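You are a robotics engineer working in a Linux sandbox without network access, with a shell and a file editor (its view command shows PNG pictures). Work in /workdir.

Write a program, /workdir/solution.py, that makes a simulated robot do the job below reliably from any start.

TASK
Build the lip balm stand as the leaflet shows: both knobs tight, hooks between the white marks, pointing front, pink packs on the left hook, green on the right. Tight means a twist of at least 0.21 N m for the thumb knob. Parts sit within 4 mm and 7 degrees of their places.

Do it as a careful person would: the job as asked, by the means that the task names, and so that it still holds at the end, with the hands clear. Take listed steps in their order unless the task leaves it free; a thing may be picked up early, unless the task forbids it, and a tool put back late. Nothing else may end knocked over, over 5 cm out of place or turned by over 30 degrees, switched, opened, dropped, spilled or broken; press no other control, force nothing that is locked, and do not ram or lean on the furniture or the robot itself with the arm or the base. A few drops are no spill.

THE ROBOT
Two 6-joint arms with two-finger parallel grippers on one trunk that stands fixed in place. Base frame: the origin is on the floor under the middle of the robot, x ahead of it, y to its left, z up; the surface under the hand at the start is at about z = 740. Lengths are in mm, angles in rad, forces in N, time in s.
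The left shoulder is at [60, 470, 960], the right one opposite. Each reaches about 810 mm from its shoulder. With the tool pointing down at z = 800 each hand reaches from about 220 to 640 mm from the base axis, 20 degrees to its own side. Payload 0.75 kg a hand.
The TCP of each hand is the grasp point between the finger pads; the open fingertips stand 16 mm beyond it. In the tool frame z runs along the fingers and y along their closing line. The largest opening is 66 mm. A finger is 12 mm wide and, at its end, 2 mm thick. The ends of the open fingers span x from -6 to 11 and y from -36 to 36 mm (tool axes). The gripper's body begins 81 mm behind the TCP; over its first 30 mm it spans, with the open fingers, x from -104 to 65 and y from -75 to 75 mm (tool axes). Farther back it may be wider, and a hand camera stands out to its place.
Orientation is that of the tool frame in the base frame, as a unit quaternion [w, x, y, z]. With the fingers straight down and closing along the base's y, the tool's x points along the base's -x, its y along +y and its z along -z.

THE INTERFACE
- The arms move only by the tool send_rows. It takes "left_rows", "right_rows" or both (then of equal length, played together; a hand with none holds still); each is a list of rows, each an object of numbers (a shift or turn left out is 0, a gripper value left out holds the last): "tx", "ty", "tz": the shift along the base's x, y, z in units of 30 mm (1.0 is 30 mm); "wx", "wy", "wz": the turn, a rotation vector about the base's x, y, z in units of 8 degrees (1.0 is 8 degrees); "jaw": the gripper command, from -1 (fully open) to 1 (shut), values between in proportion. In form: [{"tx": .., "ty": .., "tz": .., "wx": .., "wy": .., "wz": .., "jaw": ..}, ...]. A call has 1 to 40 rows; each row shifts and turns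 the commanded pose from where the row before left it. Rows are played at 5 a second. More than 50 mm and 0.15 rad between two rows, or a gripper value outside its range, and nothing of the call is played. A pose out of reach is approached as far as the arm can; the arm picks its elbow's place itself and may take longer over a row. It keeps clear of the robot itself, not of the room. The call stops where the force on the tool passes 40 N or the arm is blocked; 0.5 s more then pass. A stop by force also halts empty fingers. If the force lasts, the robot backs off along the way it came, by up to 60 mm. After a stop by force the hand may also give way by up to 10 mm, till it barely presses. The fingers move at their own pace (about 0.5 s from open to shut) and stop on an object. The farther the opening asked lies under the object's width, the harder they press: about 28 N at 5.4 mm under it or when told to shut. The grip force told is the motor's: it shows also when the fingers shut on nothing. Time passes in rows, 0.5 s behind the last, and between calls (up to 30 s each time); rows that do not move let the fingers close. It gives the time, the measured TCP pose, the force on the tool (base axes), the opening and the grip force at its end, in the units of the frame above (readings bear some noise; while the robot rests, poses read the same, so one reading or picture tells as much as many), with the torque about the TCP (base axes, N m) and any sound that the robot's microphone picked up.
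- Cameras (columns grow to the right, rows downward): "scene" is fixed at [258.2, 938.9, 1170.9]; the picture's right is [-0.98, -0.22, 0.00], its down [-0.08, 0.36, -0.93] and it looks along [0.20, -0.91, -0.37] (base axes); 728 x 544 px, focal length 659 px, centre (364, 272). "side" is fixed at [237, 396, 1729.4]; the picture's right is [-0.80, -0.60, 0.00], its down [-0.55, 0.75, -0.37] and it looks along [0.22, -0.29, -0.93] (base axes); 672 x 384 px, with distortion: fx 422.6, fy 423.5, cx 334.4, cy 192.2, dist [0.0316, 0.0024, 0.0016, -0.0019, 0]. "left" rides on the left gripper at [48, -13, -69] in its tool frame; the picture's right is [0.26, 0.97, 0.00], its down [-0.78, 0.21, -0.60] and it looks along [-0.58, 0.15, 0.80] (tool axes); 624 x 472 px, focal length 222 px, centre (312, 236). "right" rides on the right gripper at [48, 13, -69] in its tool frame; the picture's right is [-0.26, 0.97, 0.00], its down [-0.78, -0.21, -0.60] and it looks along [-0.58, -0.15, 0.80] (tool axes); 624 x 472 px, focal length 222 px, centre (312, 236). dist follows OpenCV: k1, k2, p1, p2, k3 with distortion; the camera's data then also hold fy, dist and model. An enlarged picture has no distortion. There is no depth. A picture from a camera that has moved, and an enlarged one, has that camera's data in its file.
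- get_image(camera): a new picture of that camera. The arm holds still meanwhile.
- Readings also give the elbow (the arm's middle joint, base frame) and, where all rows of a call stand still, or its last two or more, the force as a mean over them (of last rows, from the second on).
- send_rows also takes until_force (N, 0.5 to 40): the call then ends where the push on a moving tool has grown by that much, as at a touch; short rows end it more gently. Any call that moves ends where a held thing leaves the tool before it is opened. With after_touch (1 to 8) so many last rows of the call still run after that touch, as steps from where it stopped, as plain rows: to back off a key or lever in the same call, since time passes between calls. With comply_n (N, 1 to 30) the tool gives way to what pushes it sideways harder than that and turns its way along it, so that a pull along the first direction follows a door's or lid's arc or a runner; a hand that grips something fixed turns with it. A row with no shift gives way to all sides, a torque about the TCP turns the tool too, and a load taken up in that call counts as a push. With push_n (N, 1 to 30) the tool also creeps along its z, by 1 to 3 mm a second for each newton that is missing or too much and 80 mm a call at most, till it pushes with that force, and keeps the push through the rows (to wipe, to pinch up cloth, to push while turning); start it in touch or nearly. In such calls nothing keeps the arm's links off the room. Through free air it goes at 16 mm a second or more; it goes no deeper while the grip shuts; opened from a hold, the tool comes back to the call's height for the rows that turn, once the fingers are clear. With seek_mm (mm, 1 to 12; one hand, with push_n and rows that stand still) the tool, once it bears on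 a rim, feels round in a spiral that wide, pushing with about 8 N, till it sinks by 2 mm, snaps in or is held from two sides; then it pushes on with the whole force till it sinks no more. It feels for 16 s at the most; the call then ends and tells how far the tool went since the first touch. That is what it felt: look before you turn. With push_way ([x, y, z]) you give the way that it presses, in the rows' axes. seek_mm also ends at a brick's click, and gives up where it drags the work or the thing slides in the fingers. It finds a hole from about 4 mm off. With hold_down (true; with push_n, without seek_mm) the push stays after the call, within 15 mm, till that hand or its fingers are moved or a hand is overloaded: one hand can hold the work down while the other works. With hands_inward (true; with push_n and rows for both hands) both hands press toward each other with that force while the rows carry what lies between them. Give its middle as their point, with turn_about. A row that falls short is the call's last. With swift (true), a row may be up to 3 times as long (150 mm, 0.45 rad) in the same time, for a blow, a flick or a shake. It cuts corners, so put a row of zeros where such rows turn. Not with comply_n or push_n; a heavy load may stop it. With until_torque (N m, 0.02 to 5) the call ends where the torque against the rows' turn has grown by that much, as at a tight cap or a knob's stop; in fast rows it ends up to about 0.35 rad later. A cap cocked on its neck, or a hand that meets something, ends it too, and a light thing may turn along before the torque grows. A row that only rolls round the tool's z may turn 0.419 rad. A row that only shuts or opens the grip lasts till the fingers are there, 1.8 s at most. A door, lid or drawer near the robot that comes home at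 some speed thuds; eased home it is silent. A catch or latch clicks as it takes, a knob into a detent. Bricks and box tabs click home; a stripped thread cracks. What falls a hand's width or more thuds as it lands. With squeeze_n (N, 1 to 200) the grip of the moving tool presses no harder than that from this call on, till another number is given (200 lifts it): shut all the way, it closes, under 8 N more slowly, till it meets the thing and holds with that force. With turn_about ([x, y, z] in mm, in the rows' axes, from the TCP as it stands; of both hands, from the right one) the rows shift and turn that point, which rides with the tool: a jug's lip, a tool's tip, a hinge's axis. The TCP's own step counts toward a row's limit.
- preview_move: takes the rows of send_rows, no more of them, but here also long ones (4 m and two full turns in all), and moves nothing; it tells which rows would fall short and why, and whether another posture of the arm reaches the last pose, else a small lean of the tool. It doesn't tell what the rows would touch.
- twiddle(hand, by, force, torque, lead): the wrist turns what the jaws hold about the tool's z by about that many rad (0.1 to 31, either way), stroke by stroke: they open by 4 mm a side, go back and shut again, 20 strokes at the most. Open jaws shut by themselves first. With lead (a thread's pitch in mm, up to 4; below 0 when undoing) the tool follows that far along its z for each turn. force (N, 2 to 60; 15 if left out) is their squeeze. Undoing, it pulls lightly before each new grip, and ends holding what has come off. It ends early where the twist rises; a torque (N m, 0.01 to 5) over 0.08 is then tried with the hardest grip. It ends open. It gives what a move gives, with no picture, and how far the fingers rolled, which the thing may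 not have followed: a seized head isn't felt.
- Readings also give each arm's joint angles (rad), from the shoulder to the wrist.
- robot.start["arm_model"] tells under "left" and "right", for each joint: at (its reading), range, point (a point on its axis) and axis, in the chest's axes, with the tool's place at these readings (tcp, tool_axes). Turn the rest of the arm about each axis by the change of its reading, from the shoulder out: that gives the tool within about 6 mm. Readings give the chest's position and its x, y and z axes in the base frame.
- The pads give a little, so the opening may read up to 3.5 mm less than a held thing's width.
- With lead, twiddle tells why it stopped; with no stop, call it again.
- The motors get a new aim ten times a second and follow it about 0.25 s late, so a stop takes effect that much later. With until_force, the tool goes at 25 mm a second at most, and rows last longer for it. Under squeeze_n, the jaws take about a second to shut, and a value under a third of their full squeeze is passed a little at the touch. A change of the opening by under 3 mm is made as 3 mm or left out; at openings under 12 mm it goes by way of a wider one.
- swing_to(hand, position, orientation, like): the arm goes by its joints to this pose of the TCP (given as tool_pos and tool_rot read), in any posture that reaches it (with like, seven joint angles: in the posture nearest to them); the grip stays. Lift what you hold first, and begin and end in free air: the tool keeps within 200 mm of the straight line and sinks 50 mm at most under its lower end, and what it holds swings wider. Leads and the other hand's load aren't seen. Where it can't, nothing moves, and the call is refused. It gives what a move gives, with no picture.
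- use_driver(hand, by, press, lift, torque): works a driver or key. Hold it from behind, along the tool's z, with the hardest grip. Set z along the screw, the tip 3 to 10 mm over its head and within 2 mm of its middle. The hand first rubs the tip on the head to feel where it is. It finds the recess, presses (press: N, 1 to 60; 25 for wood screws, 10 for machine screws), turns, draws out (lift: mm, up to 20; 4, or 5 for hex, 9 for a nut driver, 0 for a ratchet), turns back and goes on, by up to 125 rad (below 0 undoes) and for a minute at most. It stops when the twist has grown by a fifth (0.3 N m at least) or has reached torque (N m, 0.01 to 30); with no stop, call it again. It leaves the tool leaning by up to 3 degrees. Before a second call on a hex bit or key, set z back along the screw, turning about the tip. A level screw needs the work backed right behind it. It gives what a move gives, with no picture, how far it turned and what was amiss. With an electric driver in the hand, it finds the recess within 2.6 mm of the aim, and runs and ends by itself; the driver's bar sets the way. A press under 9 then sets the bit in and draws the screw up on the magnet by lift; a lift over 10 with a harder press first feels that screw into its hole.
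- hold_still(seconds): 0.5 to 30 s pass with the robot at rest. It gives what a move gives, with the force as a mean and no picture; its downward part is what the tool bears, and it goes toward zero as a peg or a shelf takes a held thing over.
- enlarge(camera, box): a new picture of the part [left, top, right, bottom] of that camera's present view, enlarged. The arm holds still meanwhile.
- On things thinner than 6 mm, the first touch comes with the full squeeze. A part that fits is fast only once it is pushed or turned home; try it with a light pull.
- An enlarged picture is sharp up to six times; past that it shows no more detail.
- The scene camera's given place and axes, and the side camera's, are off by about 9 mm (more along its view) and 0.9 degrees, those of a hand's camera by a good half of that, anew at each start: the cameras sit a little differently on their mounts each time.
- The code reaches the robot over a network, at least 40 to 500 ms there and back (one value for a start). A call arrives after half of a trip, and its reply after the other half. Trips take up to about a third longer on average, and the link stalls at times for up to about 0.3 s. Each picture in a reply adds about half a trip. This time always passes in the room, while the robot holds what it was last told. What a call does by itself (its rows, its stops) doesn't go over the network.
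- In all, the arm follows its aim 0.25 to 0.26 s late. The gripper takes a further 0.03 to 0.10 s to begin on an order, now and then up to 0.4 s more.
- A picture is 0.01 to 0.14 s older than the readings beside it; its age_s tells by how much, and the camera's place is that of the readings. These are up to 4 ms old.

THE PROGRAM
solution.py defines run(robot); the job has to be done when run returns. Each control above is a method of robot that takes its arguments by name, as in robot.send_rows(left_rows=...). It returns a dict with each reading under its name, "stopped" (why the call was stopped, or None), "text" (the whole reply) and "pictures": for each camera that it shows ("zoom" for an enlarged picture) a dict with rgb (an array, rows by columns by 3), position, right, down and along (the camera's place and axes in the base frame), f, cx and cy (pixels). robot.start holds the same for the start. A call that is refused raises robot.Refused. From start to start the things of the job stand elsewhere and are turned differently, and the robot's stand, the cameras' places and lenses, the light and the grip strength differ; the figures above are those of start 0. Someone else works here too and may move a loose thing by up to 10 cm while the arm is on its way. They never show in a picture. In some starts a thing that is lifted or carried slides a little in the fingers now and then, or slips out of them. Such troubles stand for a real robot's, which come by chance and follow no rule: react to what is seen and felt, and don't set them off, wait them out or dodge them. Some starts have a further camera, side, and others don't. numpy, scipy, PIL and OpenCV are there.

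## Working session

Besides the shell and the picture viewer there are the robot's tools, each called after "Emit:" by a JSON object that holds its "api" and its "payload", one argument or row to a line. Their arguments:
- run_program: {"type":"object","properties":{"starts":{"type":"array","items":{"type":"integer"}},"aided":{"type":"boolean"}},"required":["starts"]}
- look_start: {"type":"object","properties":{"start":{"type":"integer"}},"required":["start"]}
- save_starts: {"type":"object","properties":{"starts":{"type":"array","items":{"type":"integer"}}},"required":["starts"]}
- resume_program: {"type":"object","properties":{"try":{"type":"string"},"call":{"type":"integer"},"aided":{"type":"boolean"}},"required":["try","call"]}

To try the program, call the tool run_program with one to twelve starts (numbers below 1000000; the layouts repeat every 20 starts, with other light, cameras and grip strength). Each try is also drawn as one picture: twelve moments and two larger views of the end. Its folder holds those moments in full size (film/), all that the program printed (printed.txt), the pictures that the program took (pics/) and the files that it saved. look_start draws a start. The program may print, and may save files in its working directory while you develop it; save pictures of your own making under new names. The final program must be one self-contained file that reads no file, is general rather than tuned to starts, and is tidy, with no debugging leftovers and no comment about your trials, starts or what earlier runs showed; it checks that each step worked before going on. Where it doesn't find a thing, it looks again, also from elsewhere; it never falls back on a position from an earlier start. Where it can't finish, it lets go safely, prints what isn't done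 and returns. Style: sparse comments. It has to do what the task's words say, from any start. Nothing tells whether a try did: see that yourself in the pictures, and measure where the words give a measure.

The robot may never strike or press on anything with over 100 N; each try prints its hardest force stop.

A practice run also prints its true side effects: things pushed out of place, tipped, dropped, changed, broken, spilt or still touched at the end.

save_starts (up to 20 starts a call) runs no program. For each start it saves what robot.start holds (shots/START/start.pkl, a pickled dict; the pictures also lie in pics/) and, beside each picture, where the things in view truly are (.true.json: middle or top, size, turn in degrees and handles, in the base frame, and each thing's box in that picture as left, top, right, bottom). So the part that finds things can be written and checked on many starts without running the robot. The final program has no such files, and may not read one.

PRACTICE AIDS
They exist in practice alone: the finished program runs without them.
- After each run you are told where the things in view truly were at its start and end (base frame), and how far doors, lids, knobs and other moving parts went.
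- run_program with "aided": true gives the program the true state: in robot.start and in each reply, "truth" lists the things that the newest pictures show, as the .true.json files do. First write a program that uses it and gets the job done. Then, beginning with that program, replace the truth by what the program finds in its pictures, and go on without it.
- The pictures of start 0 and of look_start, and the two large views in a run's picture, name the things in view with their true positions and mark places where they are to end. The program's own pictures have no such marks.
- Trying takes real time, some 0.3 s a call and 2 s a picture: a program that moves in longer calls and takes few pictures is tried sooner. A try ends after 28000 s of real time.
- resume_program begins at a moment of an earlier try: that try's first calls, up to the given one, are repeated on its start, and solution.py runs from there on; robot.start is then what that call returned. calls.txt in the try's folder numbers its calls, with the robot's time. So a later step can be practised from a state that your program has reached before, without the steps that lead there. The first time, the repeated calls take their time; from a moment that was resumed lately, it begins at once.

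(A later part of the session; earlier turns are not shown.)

```bash
cd /workdir; cat src/i_job.py; cat dev/run.py solution.py
```

```text
from g_plan import *

# ---------------------------------------------------------------- handling the parts

CREEP = 2.9
WOBBLE = [0, 0, 0, 0.008, 0.008, 0.005]


def tolerance(across, up, tilt, turn):
    return [across, across, up, tilt * DEG, tilt * DEG, turn * DEG]


def around(point, size):
    return point + size * CUBE


class Job:
    def __init__(self, robot):
        self.world = World(robot)
        self.planner = Planner(self.world)

    def opening(self, arm, part, tool, width):
        """The widest useful opening that the neighbours leave room for."""
        blocks, spares = self.world.blocks([part]), np.array([16, 13, 10, 8, 6])
        rooms = np.array([block_gap(moved_balls(tool, arm.finger_balls(width + spare)), blocks) for spare in spares])
        return width + spares[np.argmax(rooms >= np.minimum(rooms[-1], spares / 2) - 0.5)]

    def grasp(self, arm, part, grip):
        world, (pose, width) = self.world, grip
        giver = part.parent if part.parent in world.arms else None
        world.travel(arm, arm.solve(part.pose @ pose @ BACK), self.opening(arm, part, part.pose @ pose, width))
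        for back in (-18, 0):
            near = around(apply(part.pose @ pose, PAD), 18)
            points = near if back == 0 and part.kind in ("post", "bar") else np.r_[near, apply(part.pose, part.shape.corners)]
            if not giver:
                part.loosen(LYING, part.shape.middle)
            if not world.survey(part, arm, points, tolerance(1.2, 1.2, 2.5, 2.5), None if giver else world.other(arm), 1):
                raise Trouble("the %s isn't where it was" % part.kind)
            arm.line(part.pose @ pose @ shift(0, 0, min(back, -4)), 6)
            arm.settle(part.pose @ pose @ shift(0, 0, min(back, -4)), tolerance=1.0, rounds=3)
        arm.settle(part.pose @ pose, tolerance=1.0, rounds=2)
        at = shift(-PAD) @ inverse(pose)
        off = gap(np.eye(4), shift(-PAD) @ inverse(arm.pose) @ part.pose @ inverse(at)) * [1, 0, 1, 0, 1, 0]
        arm.grip(0)
        if not width - 4.5 < arm.width < width + 3:
            arm.grip(width + 12)
            arm.line(arm.pose @ BACK)
            raise Trouble("the %s wasn't caught" % part.kind)
        part.place(arm, shift(PAD) @ nudge(np.eye(4), off) @ at, IN_HAND, apply(pose, PAD))
        arm.load = part
        if giver:
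            self.release(giver)
        else:
            arm.line(shift(0, 0, 45) @ arm.pose, 6)

    def release(self, arm):
        arm.load = None
        arm.grip(arm.width + 11)
        arm.line(arm.pose @ BACK, 7)

    def fetch(self, part, ways):
        """Gets the part into a hand and to the start of one of the ways; gives that way's number."""
        world, plan = self.world, self.planner.plan(part, ways)
        if plan is None:
            raise Trouble("no way to handle the " + part.kind)
        _, arm, grip, meeting, second = plan
        if arm.load is not part:
            self.grasp(arm, part, grip)
        if second:
            world.travel(arm, arm.solve(meeting @ grip[0]))
            arm = world.other(arm)
            self.grasp(arm, part, second)
        held = inverse(part.seat)
        cost, way = self.planner.putting(arm, part, ways, held[None], np.array([arm.width]))
        world.travel(arm, arm.solve(ways[way[0]][0] @ held))
        return way[0]

    def align(self, part, target, seat, point, points, tolerances, also=()):
        """Brings the held part to a pose in the target's frame, checked by sight."""
        world, arm = self.world, part.parent
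        for look in range(3):
            if not world.survey(part, target, points, tolerances, world.other(arm), 1 if look else 3, also):
                raise Trouble("the %s isn't in the hand" % part.kind)
            miss = gap(part.pose @ shift(point), target.pose @ seat @ shift(point))
            if norm(miss[:3]) < 2.5 and norm(miss[3:]) < 1.2 * DEG and look:
                return
            tool = target.pose @ seat @ inverse(part.seat)
            if norm(gap(arm.pose, tool)[:3]) > 6:
                arm.line(tool, 6)
            arm.settle(tool, apply(part.seat, point))

    def height(self, part, target, seat):
        return apply(inverse(target.pose @ seat), part.pose[:3, 3])[2]

    def sink(self, part, target, seat, rim, point=0 * Z, stir=1.8):
        """Lowers the held part past a rim that lies this high over its seat, stirring if it catches there."""
        arm = part.parent

        def tool(*offset):
            return target.pose @ seat @ shift(*offset) @ inverse(part.seat)

        arm.line(tool(0, 0, rim - 6), 2)
        for radius in (0.6 * stir, stir, 1.5 * stir):
            if self.height(part, target, seat) < rim - 3.5:
                break
            turns = np.linspace(0, 4 * np.pi, 17)
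            ring = [tool(radius * np.cos(a), radius * np.sin(a), rim - 3) for a in turns] + [tool(0, 0, rim - 6)]
            arm.drive(arm.solve(np.array(ring)), force=-4 * Z, point=apply(part.seat, point))
        if self.height(part, target, seat) > rim - 3.5:
            arm.line(tool(0, 0, rim + 6), 3)
            return False
        arm.line(tool(0, 0, -2), 3)
        return True

    def leave(self, part, target, seat, sigmas):
        """Lets go of a part that now rests on the target."""
        arm = part.parent
        part.place(target, seat, sigmas)
        self.release(arm)

    def set_post(self, post, side):
        world, foot = self.world, self.world.all("foot")[0]
        ways = downward(shift(side * SOCKET_X, STAND_Y, FLOOR_Z), 48, 4)
        seat = ways[self.fetch(post, [foot.pose @ way for way in ways])][-1]
        arm, mouth = post.parent, apply(foot.pose, [side * SOCKET_X, STAND_Y, 48])
        whole = np.r_[apply(post.pose, post.shape.corners), around(mouth, 20)]
        if not world.survey(post, foot, whole, tolerance(1.5, 1.5, 0.7, 2), world.other(arm)):
            raise Trouble("the post isn't in the hand")
        for _ in range(4):
            self.align(post, foot, shift(0, 0, 41) @ seat, 0 * Z, around(mouth + 8 * Z, 24), tolerance(0.6, 1, 1, 1.5))
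            if self.sink(post, foot, seat, 36):
                break
        else:
            raise Trouble("the post doesn't go into its socket")
        return seat

    def set_bar(self, bar):
        world, foot = self.world, self.world.all("foot")[0]
        ways = downward(shift(0, STAND_Y, SHOULDER_Z), 42, 2)
        seat = ways[self.fetch(bar, [foot.pose @ way for way in ways])][-1]
        arm, posts = bar.parent, world.all("post")
        studs = [apply(post.pose, 224 * Z) for post in posts]
        if not world.survey(bar, foot, np.r_[around(studs[0], 40), around(studs[1], 40)], tolerance(1, 1.5, 1, 1), world.other(arm), 3, posts):
            raise Trouble("the bar isn't in the hand")
        for _ in range(4):
            self.align(bar, foot, shift(0, 0, 38) @ seat, 0 * Z, np.r_[around(studs[0], 25), around(studs[1], 25)], tolerance(0.6, 1, 1, 0.4), posts)
            if self.sink(bar, foot, seat, 33):
                break
        else:
            raise Trouble("the bar doesn't go onto the studs")
        return seat

    def start_knob(self, knob, post):
        world, bar = self.world, self.world.all("bar")[0]
        ways = downward(shift(0, 0, BAR_Z - FLOOR_Z + 7.9), 14, 3)
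        seat = ways[self.fetch(knob, [post.pose @ way for way in ways])][-1]
        for _ in range(4):
            top = apply(post.pose, 224 * Z)
            self.align(knob, post, shift(0, 0, 10) @ seat, 0 * Z, around(top, 28), tolerance(0.5, 1, 2, 1e3), [bar])
            if self.sink(knob, post, seat, 6):
                return self.leave(knob, post, seat, [0.3, 0.3, 1.5, 0.01, 0.01, 0.001])
        raise Trouble("the knob doesn't go onto its stud")

    def thread_left(self, knob, post, watcher):
        """How far the knob has yet to turn before it meets the bar."""
        world, points = self.world, around(knob.pose[:3, 3] + 5 * Z, 28)
        knob.loosen([0, 0, 0.5, 0, 0, 0])
        post.loosen(WOBBLE)
        if not world.survey(knob, post, points, tolerance(1, 0.2, 3, 1e3), watcher, 2, world.all("bar")):
            raise Trouble("the knob isn't on its stud")
        return (knob.seat[2, 3] - BAR_Z + FLOOR_Z) / LEAD

    def tighten(self, knob, post):
        """Runs the knob down in long strokes, then in short ones till it has twice stood up to the twist."""
        world = self.world
        arm, grips = self.planner.stroke(knob, knob.pose)
        if arm is None:
            raise Trouble("no way to turn the knob")
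        upright = -grips[0][2, 2]
        stride, swift = (3, dict(swift=True)) if upright > 0.99 else (1, {})
        arm.ahead = arm.solve(knob.pose @ grips[::3])
        world.travel(arm, arm.solve(knob.pose @ grips[0] @ BACK), 43)
        world.survey(knob, arm, np.r_[around(knob.pose[:3, 3], 40)], tolerance(1, 1, 1e3, 1e3), None, 0, [post])
        arm.line(knob.pose @ grips[0], 6)
        left, stops, crept, unseen, stalled = self.thread_left(knob, post, world.other(arm)), 0, 0, 0, 0
        while stops < 2 and crept < 6.5:
            arm.settle(knob.pose @ grips[0])
            path = arm.solve(knob.pose @ grips)
            world.make_room(arm, path)
            arm.grip(0)
            if not 26 < arm.width < 34:
                raise Trouble("the knob wasn't caught")
            if left > CREEP:
                path = path[:int((left - CREEP + 0.8) / STROKE_STEP) + 1]
                arm.drive(path[::-stride][::-1], force=-3 * Z, **swift)
            else:
                path = path[:7]
                for q in np.linspace(path[0], path[-1], 12)[1:]:
                    if not arm.drive([q]) or arm.twist > max(0.2, 0.36 * upright):
                        stops += arm.twist > max(0.2, 0.36 * upright) 
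                        break
            done = np.argmin(np.abs(path - arm.q).max(1))
            arm.drive([arm.q])
            arm.grip(43)
            arm.drive(path[:done + 1:stride][::-1], **swift)
            arm.learn()
            turned = done * STROKE_STEP
            crept, unseen = crept + turned * (left <= CREEP), unseen + turned
            knob.local, left = shift(0, 0, -LEAD * min(turned, max(left, 0))) @ knob.local, left - turned
            if unseen > 4 or left < 6:
                hoped, left = left, self.thread_left(knob, post, world.other(arm))
                stalled, unseen = (stalled + unseen) * (left > hoped + 0.6 * unseen and left > CREEP), 0
            if stalled > 14:
                raise Trouble("the knob doesn't run down")
        arm.ahead = []
        arm.line(arm.pose @ BACK, 7)

    def steady(self):
        """The stand's top has some play, so it may lie elsewhere after a touch."""
        for post in self.world.all("post"):
            post.loosen(WOBBLE)
        self.world.all("bar")[0].loosen([1.5, 1.5, 0.1, 0.008, 0.002, 0.008])

    def set_hook(self, hook, side):
        world, bar = self.world, self.world.all("bar")[0]
        seat = shift(side * HOOK_X, 0, 20)
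        self.fetch(hook, downward(bar.pose @ seat, 23, 1))
        arm = hook.parent
        whole = np.r_[apply(hook.pose, hook.shape.corners), apply(bar.pose, bar.shape.corners)]
        if not world.survey(hook, bar, whole, tolerance(1.5, 1.5, 1, 0.6), world.other(arm)):
            raise Trouble("the hook isn't in the hand")
        for _ in range(4):
            self.align(hook, bar, shift(0, -0.4, 23) @ seat, -17 * Z, around(apply(bar.pose @ seat, 8 * Z), 30), tolerance(0.5, 1, 1.5, 1))
            sunk = self.sink(hook, bar, seat, 16, stir=2.5)
            self.steady()
            if sunk:
                break
        else:
            raise Trouble("the hook doesn't go onto the bar")
        self.leave(hook, bar, seat, [1.5, 0.2, 1.5, 0.03, 0.01, 0.01])

    def hang_pack(self, pack, hook, depth):
        world, bar = self.world, hook.parent
        self.fetch(pack, onto_rod(hook.pose, depth))
        arm, (_, tip, knee, end) = pack.parent, onto_rod(np.eye(4), depth)[0]
        whole = np.r_[apply(pack.pose, pack.shape.corners), apply(hook.pose, hook.shape.corners)]
        if not world.survey(pack, hook, whole, tolerance(1.5, 1.5, 1.5, 2), world.other(arm), 3, [bar]):
            raise Trouble("the pack isn't in the hand")
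        self.align(pack, hook, shift(0, -7, 0) @ tip, HOLE, around(apply(hook.pose @ tip, HOLE), 35), tolerance(0.7, 0.7, 2, 2))
        way = [shift(0, -7, 0) @ tip, tip, knee, end]
        path = [pose for a, b in zip(way, way[1:]) for pose in between(a, b, 3)]
        path = arm.solve(hook.pose @ np.array(path) @ inverse(pack.seat))
        world.make_room(arm, path)
        arm.drive(path)
        pack.loosen(SLIP, apply(inverse(pack.seat), PAD))
        world.survey(pack, hook, apply(pack.pose, pack.shape.corners), tolerance(1, 1, 2, 2), world.other(arm), 1, [bar])
        self.height(pack, hook, end)
        end = shift(0, 0, -3.9) @ end
        arm.settle(hook.pose @ shift(0, 0, 1) @ end @ inverse(pack.seat), apply(pack.seat, HOLE))
        self.leave(pack, hook, end, [1.5, 2, 0.7, 0.05, 0.03, 0.06])
"""dev wrapper: logging, overlays, checkpoints"""
from tools import *
import tools,traceback,functools,f_world,d_vision,e_arm,i_job
LOG=open('log.txt','w'); os.makedirs('dbg',exist_ok=True); S=dict(rec=None,pic=0,t=0,base=0); T0=time.process_time(); SERVO=[]
def log(*a): print(f"[{S['rec'].n if S['rec'] else 0} t{S['t']:.0f} c{time.process_time()-T0:.0f}]",*a,file=LOG,flush=True)
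def mm(d): return '['+' '.join(f'{v:.1f}' for v in d[:3])+' | '+' '.join(f'{v/DEG:.1f}' for v in d[3:])+']'
def wrapm(cls,name,after):
    f=getattr(cls,name)
    @functools.wraps(f)
    def g(s,*a,**k):
        r=f(s,*a,**k); after(s,r,*a,**k); return r
    setattr(cls,name,g)
def _call(w,r,name,**k):
    S['t']=r.get('time',S['t'])
    if r.get('stopped') or 'out of reach' in r['text']: log('STOP',name,r.get('stopped'),r['text'][-200:].replace('\n',' ') if not r.get('stopped') else '')
    for l in r['text'].split('\n'):
        if 'sound' in l or 'heard' in l: log('SOUND',l)
    if name=='send_rows':
        for a in w.arms:
            if a.hand+'_rows' in k: SERVO.append((a.hand,a.q,a.chain.solve(a.aim),a.sense.copy(),r[a.hand+'_ft_force'],r[a.hand+'_torque'],a.sag(a.q),len(k[a.hand+'_rows']),S['rec'].n))
wrapm(World,'call',_call)
def _snap(w,p,camera,*a,**k): S['pic']+=1; p.number=S['pic']; p.im=p.rgb[...,::-1].copy(); cv2.imwrite(f'dbg/{p.number}.jpg',p.im)
wrapm(World,'snap',_snap)
def _run(m,r,*a,**k):
    p,b=m.pairs[0]
    if not hasattr(p,'number') or m.count<14 or getattr(m,'quiet',False): return
    x=m.belief.x+m.basis@m.z; rel=lambda x:inverse(p.camera.state(x)[0])@b.state(x)[0]@shift(b.shape.middle)
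    log(f'  pic{p.number} {p.camera.name} x{p.f/p.camera.lens.f:.1f} {b.kind} q{m.quality:.2f} n{m.count} z{norm(m.z):.1f} d{mm(gap(rel(m.belief.x),rel(x)))}')
    draw(m.marks,{id(p):p.im}); cv2.imwrite(f'dbg/{p.number}.jpg',p.im)
wrapm(Match,'run',_run)
wrapm(Arm,'settle',lambda a,r,M,point=PAD,*x,**k:log(' settle',a.hand,mm(gap(M@shift(point),a.pose@shift(point)))))
wrapm(Arm,'grip',lambda a,r,w,**k:log(' grip',a.hand,round(w,1),'->',a.width))
wrapm(World,'travel',lambda w,r,a,goal,*x,**k:log(' travel',a.hand,a.pose[:3,3].round(),'err',mm(gap(a.pose_at(goal),a.pose))))
wrapm(World,'park',lambda w,r,a:log(' park',a.hand))
def _survey(w,r,a,b,points,tol,*x,**k):
    J=w.doubt(a,b,points.mean(0),np.ones(6)); log(' survey',a.kind,r,'sigma',mm(np.sqrt(np.diag(J@w.belief.P@J.T))))
wrapm(World,'survey',_survey)
def _plan(p,r,part,ways):
    f=lambda g:f"at{apply(g[0],PAD).round()} z{g[0][:3,2].round(1)} y{g[0][:3,1].round(1)}"
    if not getattr(p,'quiet',False): log('plan',part.kind,None if r is None else f'{r[0]:.1f} {r[1].hand} {f(r[2])}'+(f' -> {f(r[4])} H{r[3][:3,3].round()}' if r[4] else ''))
wrapm(Planner,'plan',_plan)
wrapm(Job,'height',lambda j,r,part,target,seat:log('  at',mm(gap(target.pose@seat,part.pose)),S['rec'].last[part.parent.hand+'_ft_force'] if part.parent in j.world.arms else ''))
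wrapm(Job,'sink',lambda j,r,part,target,seat,*a,**k:log(' sink',r,mm(gap(target.pose@seat,part.pose))))
wrapm(Job,'thread_left',lambda j,r,*a:log(f' left {r:.1f} twist',[round(a.twist,2) for a in j.world.arms]))
wrapm(Planner,'stroke',lambda p,r,*a:log('stroke',r[0] and (r[0].hand,len(r[1]),r[1][0][:3,2].round(2))))
wrapm(Arm,'drive',lambda a,r,path,*x,**k:len(path)==1 and abs(a.twist)>.12 and log(f'   twist {a.twist:.2f} w{a.width}'))
def truth(job,*names):
    r=job.world.call('get_image',camera='scene')
    for t in r.get('truth') or []:
        if any(n in t['name'] for n in names): log('TRUTH',t['name'],t['centre'],'yaw',t.get('yaw'),'tilt',t.get('tilt'))
def shot(job,cam,points,margin=15):
    c={a.hand:a.camera for a in job.world.arms}.get(cam,job.world.scene); p=job.world.snap(c,points,margin); log('shot',cam,'pic',p.number); return p
def save(job,tag):
    w=job.world; r=w.robot; w.call('get_image',camera='scene'); w.robot=None; pl=job.planner; job.planner=None
    pickle.dump((job,S['rec'].n),open(f'ck_{tag}.pkl','wb')); w.robot=r; job.planner=pl; log('CHECKPOINT',tag,'call',S['rec'].n)
def load(robot,path):
    job,n=pickle.load(open('/workdir/runs/'+path,'rb')); S['rec']=job.world.robot=Recorder(robot); S['rec'].n=n; job.planner=Planner(job.world)
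    for b in job.world.things: b.shape=SHAPES[b.kind]
    for a in job.world.arms:
        a.ahead=[]
        if not hasattr(a,'servo'):
            aim,sense=a.aim,a.sense; a.servo=Belief(); a.slip,a.bias,a.band=(a.servo.grow(6) for _ in range(3)); a.servo.reset(a.band,np.diag((.2*BAND)**2)); a.resume(.003); a.aim,a.sense=aim,sense
    return job
def aided(robot):
    S['rec']=Recorder(robot); job=Job(S['rec']); w=job.world; T=things(robot.start['truth'])
    for n,M in T:
        if n not in('hook','pink','green'): w.add(n,None,M,LYING*[2,2,1,1,1,1])
    if not w.all('rack'): c=max((p.pose@[0,0,112,1] for p in w.all('post')),key=lambda v:v[1]); w.add('rack',None,shift(c[0]-65,c[1]+95,740),LYING*[20,20,1,1,1,1])
    blk=w.all('block')[0]
    for s in(-1,1):
        w.add('hook',blk,shift(s*42,120,56),[2,.5,.5,.03,.01,.02])
    for n,M in T:
        if n in('pink','green'): w.add(n,blk,inverse(blk.pose)@M,[1.5,1.5,1,.05,.02,.02])
    w.furnish()
    for a in w.arms: w.gauge_fingers(a)
    for c in [a.camera for a in w.arms]+[w.scene]:
        p=w.snap(c,None if c.parent else np.concatenate([apply(b.pose,b.shape.corners) for b in w.things]))
        w.fit(p,*w.all('foot','block','bar','knob'))
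    return job
def guarded(f):
    def run(robot):
        try: f(robot)
        except Exception: log(traceback.format_exc()); print(traceback.format_exc()[-400:])
        finally: pickle.dump(SERVO,open('servo.pkl','wb'))
    return run

def brief(r): return ' | '.join(l for l in r['text'].split('\n') if not l.startswith(('left_','right_','chest','time')))
import sys; sys.path.insert(0,'/workdir/dev')
from run import *
@guarded
def run(robot):
    job=load(robot,'021_start13/ck_knobs.pkl'); w=job.world; foot=w.all('foot')[0]; bar=w.all('bar')[0]
    bar.place(foot,shift(0,STAND_Y,SHOULDER_Z),[2,2,.3,.01,.003,.01]); w.arms[0].ahead=[]
    for side,hook in zip((1,-1),w.all('hook')):
        job.set_hook(hook,side); truth(job,'hook'); w.survey(hook,bar,apply(hook.pose,hook.shape.corners),tolerance(.4,.4,1,1),w.arms[1]); log('HOOK',mm(gap(hook.local,hook.seat)))
    save(job,'hooks')
    for depth in (28,58):
        for colour,hook in zip(('green','pink'),w.all('hook')):
            pack=min((p for p in w.all(colour) if p.parent.kind=='block'),key=lambda p:p.seat[1,3])
            job.hang_pack(pack,hook,depth); truth(job,'pack'); w.survey(pack,hook,apply(pack.pose,pack.shape.corners),tolerance(.7,.7,1,1),w.arms[1]); log('PACK',mm(gap(pack.local@shift(HOLE),pack.seat@shift(HOLE))))
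```

```bash
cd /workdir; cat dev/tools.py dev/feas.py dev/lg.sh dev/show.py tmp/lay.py
```

```text
"""dev helpers: truth, recording, drawing"""
import sys,pickle,os,time; sys.path.insert(0,'/workdir/src')
from i_job import *
np.set_printoptions(precision=2,suppress=True,linewidth=200)
def campose(p): return frame(rotation(turn_of(np.c_[p['right'],p['down'],p['along']])),p['position'])
def truthpose(t):
    n=t['name'];c=np.array(t['centre']);R=rotation(Z*t.get('yaw',0)*DEG)
    if n=='stand foot': return 'foot',frame(R,[c[0],c[1],740])
    if n=='cross bar': return 'bar',frame(R,[c[0],c[1],c[2]-10])
    if n=='thumb knob': return 'knob',frame(R,[c[0],c[1],740 if c[2]<755 else c[2]-10.5])
    if n=='parts block': return 'block',frame(R,[c[0],c[1],740])
    if n=='pump rack': return 'rack',frame(np.eye(3),[c[0],c[1],740])
    if n=='square post':
        if t['tilt']>45: R=R@rotation(-X*np.pi/2)
        return 'post',frame(R,c-R@[0,0,112])
    if n=='display hook': return 'hook',frame(R,c+R@[0,44,9])
    if n=='lip balm pack': return 'pack',frame(R,c-R@[0,0,57.5])
    return None,None
def things(truth):
    o=[truthpose(t) for t in truth]; o=[(n,M) for n,M in o if n]; names=[n for n,M in o]
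    if 'block' not in names and names.count('pack')==4:
        P=[M for n,M in o if n=='pack']; c=np.mean([M[:3,3] for M in P],0)+P[0][:3,:3]@[0,90,0]; o.append(('block',frame(P[0][:3,:3],[c[0],c[1],740])))
    if 'rack' not in names:
        pu=[t['centre'] for t in truth if t['name']=='lotion pump']
        if pu: o.append(('rack',shift(min(p[0] for p in pu)+75,pu[0][1]+6,740)))
    blk=[M for n,M in o if n=='block']; out=[]
    for n,M in o:
        if n=='pack':
            if not blk: continue
            c=apply(inverse(blk[0]),M[:3,3]); n='pink' if (c[0]<0)==(c[1]<-90) else 'green'
        out.append((n,M))
    return out
def draw(marks,ims=None):
    ims={} if ims is None else ims
    for m in marks:
        im=ims.setdefault(id(m.picture),m.picture.rgb[...,::-1].copy())
        for x,h in zip(m.pixel,getattr(m,'hits',np.zeros(len(m.pixel)))): cv2.circle(im,tuple(np.round(x*8).astype(int)),8,(0,255,0) if h>.5 else (0,200,255) if h>.2 else (0,0,255),-1,cv2.LINE_AA,3)
    return list(ims.values())
def montage(ims,fn='/workdir/tmp/a.png',n=3,sc=1):
    ims=[cv2.resize(i,(624,472)) for i in ims]; ims=ims+[ims[0]*0]*(-len(ims)%n)
    cv2.imwrite(fn,cv2.resize(np.vstack([np.hstack(ims[i:i+n]) for i in range(0,len(ims),n)]),None,fx=sc,fy=sc,interpolation=cv2.INTER_AREA))
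class Recorder:
    """logs every call's text to talk.txt"""
    def __init__(s,robot):
        s._r=robot; s.start=robot.start; s.Refused=robot.Refused; s.n=0; s._f=open('talk.txt','w'); s.truth=robot.start.get('truth'); s.last=None
    def __getattr__(s,name):
        fn=getattr(s._r,name)
        def call(**k):
            s.n+=1; s._f.write(f"## {s.n} {name} { {a:(len(v) if a.endswith('_rows') else v) for a,v in k.items()} }\n")
            try: r=fn(**k)
            except s.Refused as e: s._f.write(f'REFUSED {e}\n'); s._f.flush(); raise
            if name not in('enlarge','get_image'): s._f.write(r['text']+'\n'); s.last=r
            s._f.flush(); s.truth=r.get('truth') or s.truth
            return r
        return call
from tools import *
sys.path.insert(0,'/workdir/tmp'); os.chdir('/workdir')
from lay import load
class R: pass
def desc(p,part):
    if p is None: return 'NONE'
    c,arm,(g,w),H,t=p
    return f"{arm.hand[0].upper()}{'>' if H is not None else ' '}{c:4.1f}"
def one(i):
    r=R(); r.start=pickle.load(open(f'shots/{i}/start.pkl','rb')); w=World(r); t0=time.time()
    for n,M in things(load(i)): w.add(n,None,M,LYING)
    if not w.all('rack'): c=max((p.pose@[0,0,112,1] for p in w.all('post')),key=lambda v:v[1]); w.add('rack',None,shift(c[0]-65,c[1]+95,740),LYING)
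    w.furnish(); P=Planner(w); F=w.all('foot')[0].pose; out=[f'{i:2d} {F[0,3]:.0f},{F[1,3]:.0f},{np.degrees(np.arctan2(F[1,0],F[0,0])):.0f}']
    def do(parts,goals,tag):
        while parts and goals:
            opts=[(P.plan(p,g[0]),p,g) for p in parts for g in goals]; ok=[o for o in opts if o[0]]
            if not ok and tag=='P' and not hasattr(parts[0],'moved'):
                p=parts[0]; p.moved=1; p.local=spot; out.append('mv'); continue
            pl,p,g=min(ok,key=lambda o:o[0][0]) if ok else opts[0]
            if tag=='P': spot=p.local
            if not ok:
                gr=P.grips[p.kind]; n=lambda c:int(np.isfinite(c).sum())
                out.append('['+' '.join(f"{a.hand[0]}t{n(P.taking(a,p,p.pose,gr.poses,gr.widths))}p{n(P.putting(a,p,g[0],gr.poses,gr.widths)[0])}" for a in w.arms)+']')
            out.extend([] if pl and pl[0]<9 else [tag+":"+desc(pl,p)]); p.local=g[0][0][-1]; parts.remove(p); goals.remove(g)
    out.append(str([int(norm(h.pose[:2,3]-[60,-470])) for h in w.all('hook')]))
    class L(list):
        __eq__=lambda a,b:a is b
    do(w.all('post'),[L([downward(F@shift(s*98,30,10),50,4)]) for s in(-1,1)],'P')
    do(w.all('bar'),[L([downward(F@shift(0,30,201),42,2)])],'B')
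    do(w.all('knob'),[L([downward(F@shift(s*98,30,221),22,3)]) for s in(-1,1)],'K')
    do(w.all('hook'),[L([downward(F@shift(s*42,30,221),28,1)]) for s in(-1,1)],'H')
    for d in (32,58):
        for k,s in(('pink',-1),('green',1)):
            ps=[p for p in w.all(k) if p.pose[2,3]<760]; do(ps,[L([onto_rod(F@shift(s*42,30,221),d)])],k[0])
    return ' '.join(out)+f' {time.time()-t0:.0f}s'
from multiprocessing import Pool
with Pool(2) as p:
    for l in p.imap(one,list(map(int,sys.argv[1:])) or range(20)): print(l,flush=True)
#!/bin/bash
grep -v "fingera\|grip .* 36\|grip .* 64" /workdir/runs/$1*/log.txt | awk '!/pic.* q0.[5-9].* z[0-3]\./' | grep -v "${2:-zzzz}" | cut -c1-${3:-170}
"""show.py RUN pic numbers... -> tmp/a.png"""
import sys,glob,cv2,numpy as np
d=glob.glob(f'/workdir/runs/{sys.argv[1]}*')[0]; ims=[]
for n in sys.argv[2:]:
    im=cv2.resize(cv2.imread(f'{d}/dbg/{n}.jpg'),(560,420),interpolation=cv2.INTER_AREA); im=(255*(im/255.)**.7).astype(np.uint8); cv2.putText(im,n,(5,22),0,.8,(255,0,255),2); ims.append(im)
n=3 if len(ims)>4 or len(ims)==3 else min(2,len(ims)); ims+=[ims[0]*0]*(-len(ims)%n)
cv2.imwrite('/workdir/tmp/a.png',np.vstack([np.hstack(ims[i:i+n]) for i in range(0,len(ims),n)]))
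import sys,pickle,json,glob; sys.path.insert(0,'dev')
import numpy as np,cv2
def load(i):
    T={}
    for f in glob.glob(f'shots/{i}/pics/*.true.json'):
        for t in json.load(open(f))['things']: T[(t['name'],tuple(t['centre']))]=t
    return list(T.values())
if __name__=='__main__':
    ims=[];s=.36
    for i in range(20):
        im=np.full((260,400,3),255,np.uint8); P=lambda x,y:(int((600-y)*s),int((760-x)*s))
        for sy in(470,-470):
            cv2.circle(im,P(60,sy),int(545*s),(200,200,200),1); cv2.circle(im,P(60,sy),int(700*s),(230,230,230),1)
        for t in load(i):
            n=t['name'];c=t['centre'];z=t['size'];a=np.radians(t['yaw']);R=np.array([[np.cos(a),-np.sin(a)],[np.sin(a),np.cos(a)]])
            if n=='square post': z=[16,224]
            col={'stand foot':(0,0,0),'thumb knob':(0,0,255),'square post':(255,0,0),'cross bar':(0,120,0),'parts block':(0,120,200)}.get(n,(150,150,150))
            q=np.array([[-1,-1],[1,-1],[1,1],[-1,1]])*np.array(z[:2])/2@R.T+c[:2]
            cv2.polylines(im,[np.array([P(*p) for p in q])],True,col,1)
            if n=='stand foot':
                for x in(-98.5,98.5): cv2.circle(im,P(*(R@[x,37]+c[:2])),4,(0,0,0),-1)
                cv2.putText(im,f"{i}: {c[0]:.0f},{c[1]:.0f} {t['yaw']:.0f}",(5,250),0,.5,(0,0,0))
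        cv2.rectangle(im,(0,0),(399,259),(0,0,0)); ims.append(im)
    cv2.imwrite('tmp/a.png',np.vstack([np.hstack(ims[i:i+4]) for i in range(0,20,4)]))
    st=pickle.load(open('shots/0/start.pkl','rb')); print(st['arm_model']['left'])
```

View /workdir/start0/pics/000_scene.png

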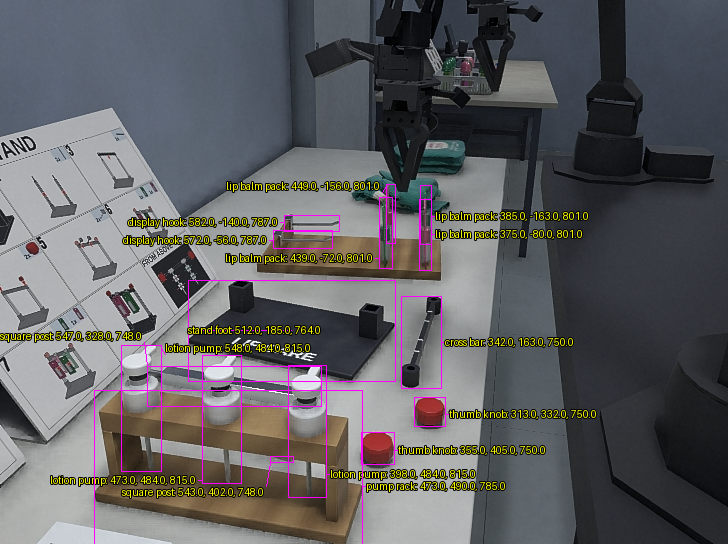

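```bash
cd /workdir; python tmp/lay.py | cut -c1-600
```

```text
{'at': [0.71541, 0.1789, 0.0, 1.60972, 0.0, 1.3638, 0.71436], 'range': [[-3.05433, 3.05433], [-1.81514, 1.22173], [0.0, 0.0], [0.03491, 3.10669], [-3.05433, 3.05433], [-1.8326, 2.19911], [-3.05433, 3.05433]], 'point': [[60.0, 470.0, -48.0], [60.0, 470.0, 0.0], [60.0, 470.0, 0.0], [144.5, 396.6, 284.6], [291.9, 268.5, 241.4], [365.6, 204.4, 219.8], [364.8, 205.2, 115.1]], 'axis': [[0.0, 0.0, -1.0], [0.6559, 0.7549, 0.0], [0.0, 0.0, 0.0], [0.6559, 0.7549, 0.0], [-0.737, 0.6404, 0.2159], [0.6559, 0.7549, -0.0001], [0.0081, -0.0069, 0.9999]], 'slides': [False, False, False, False, False, False, Fa
```

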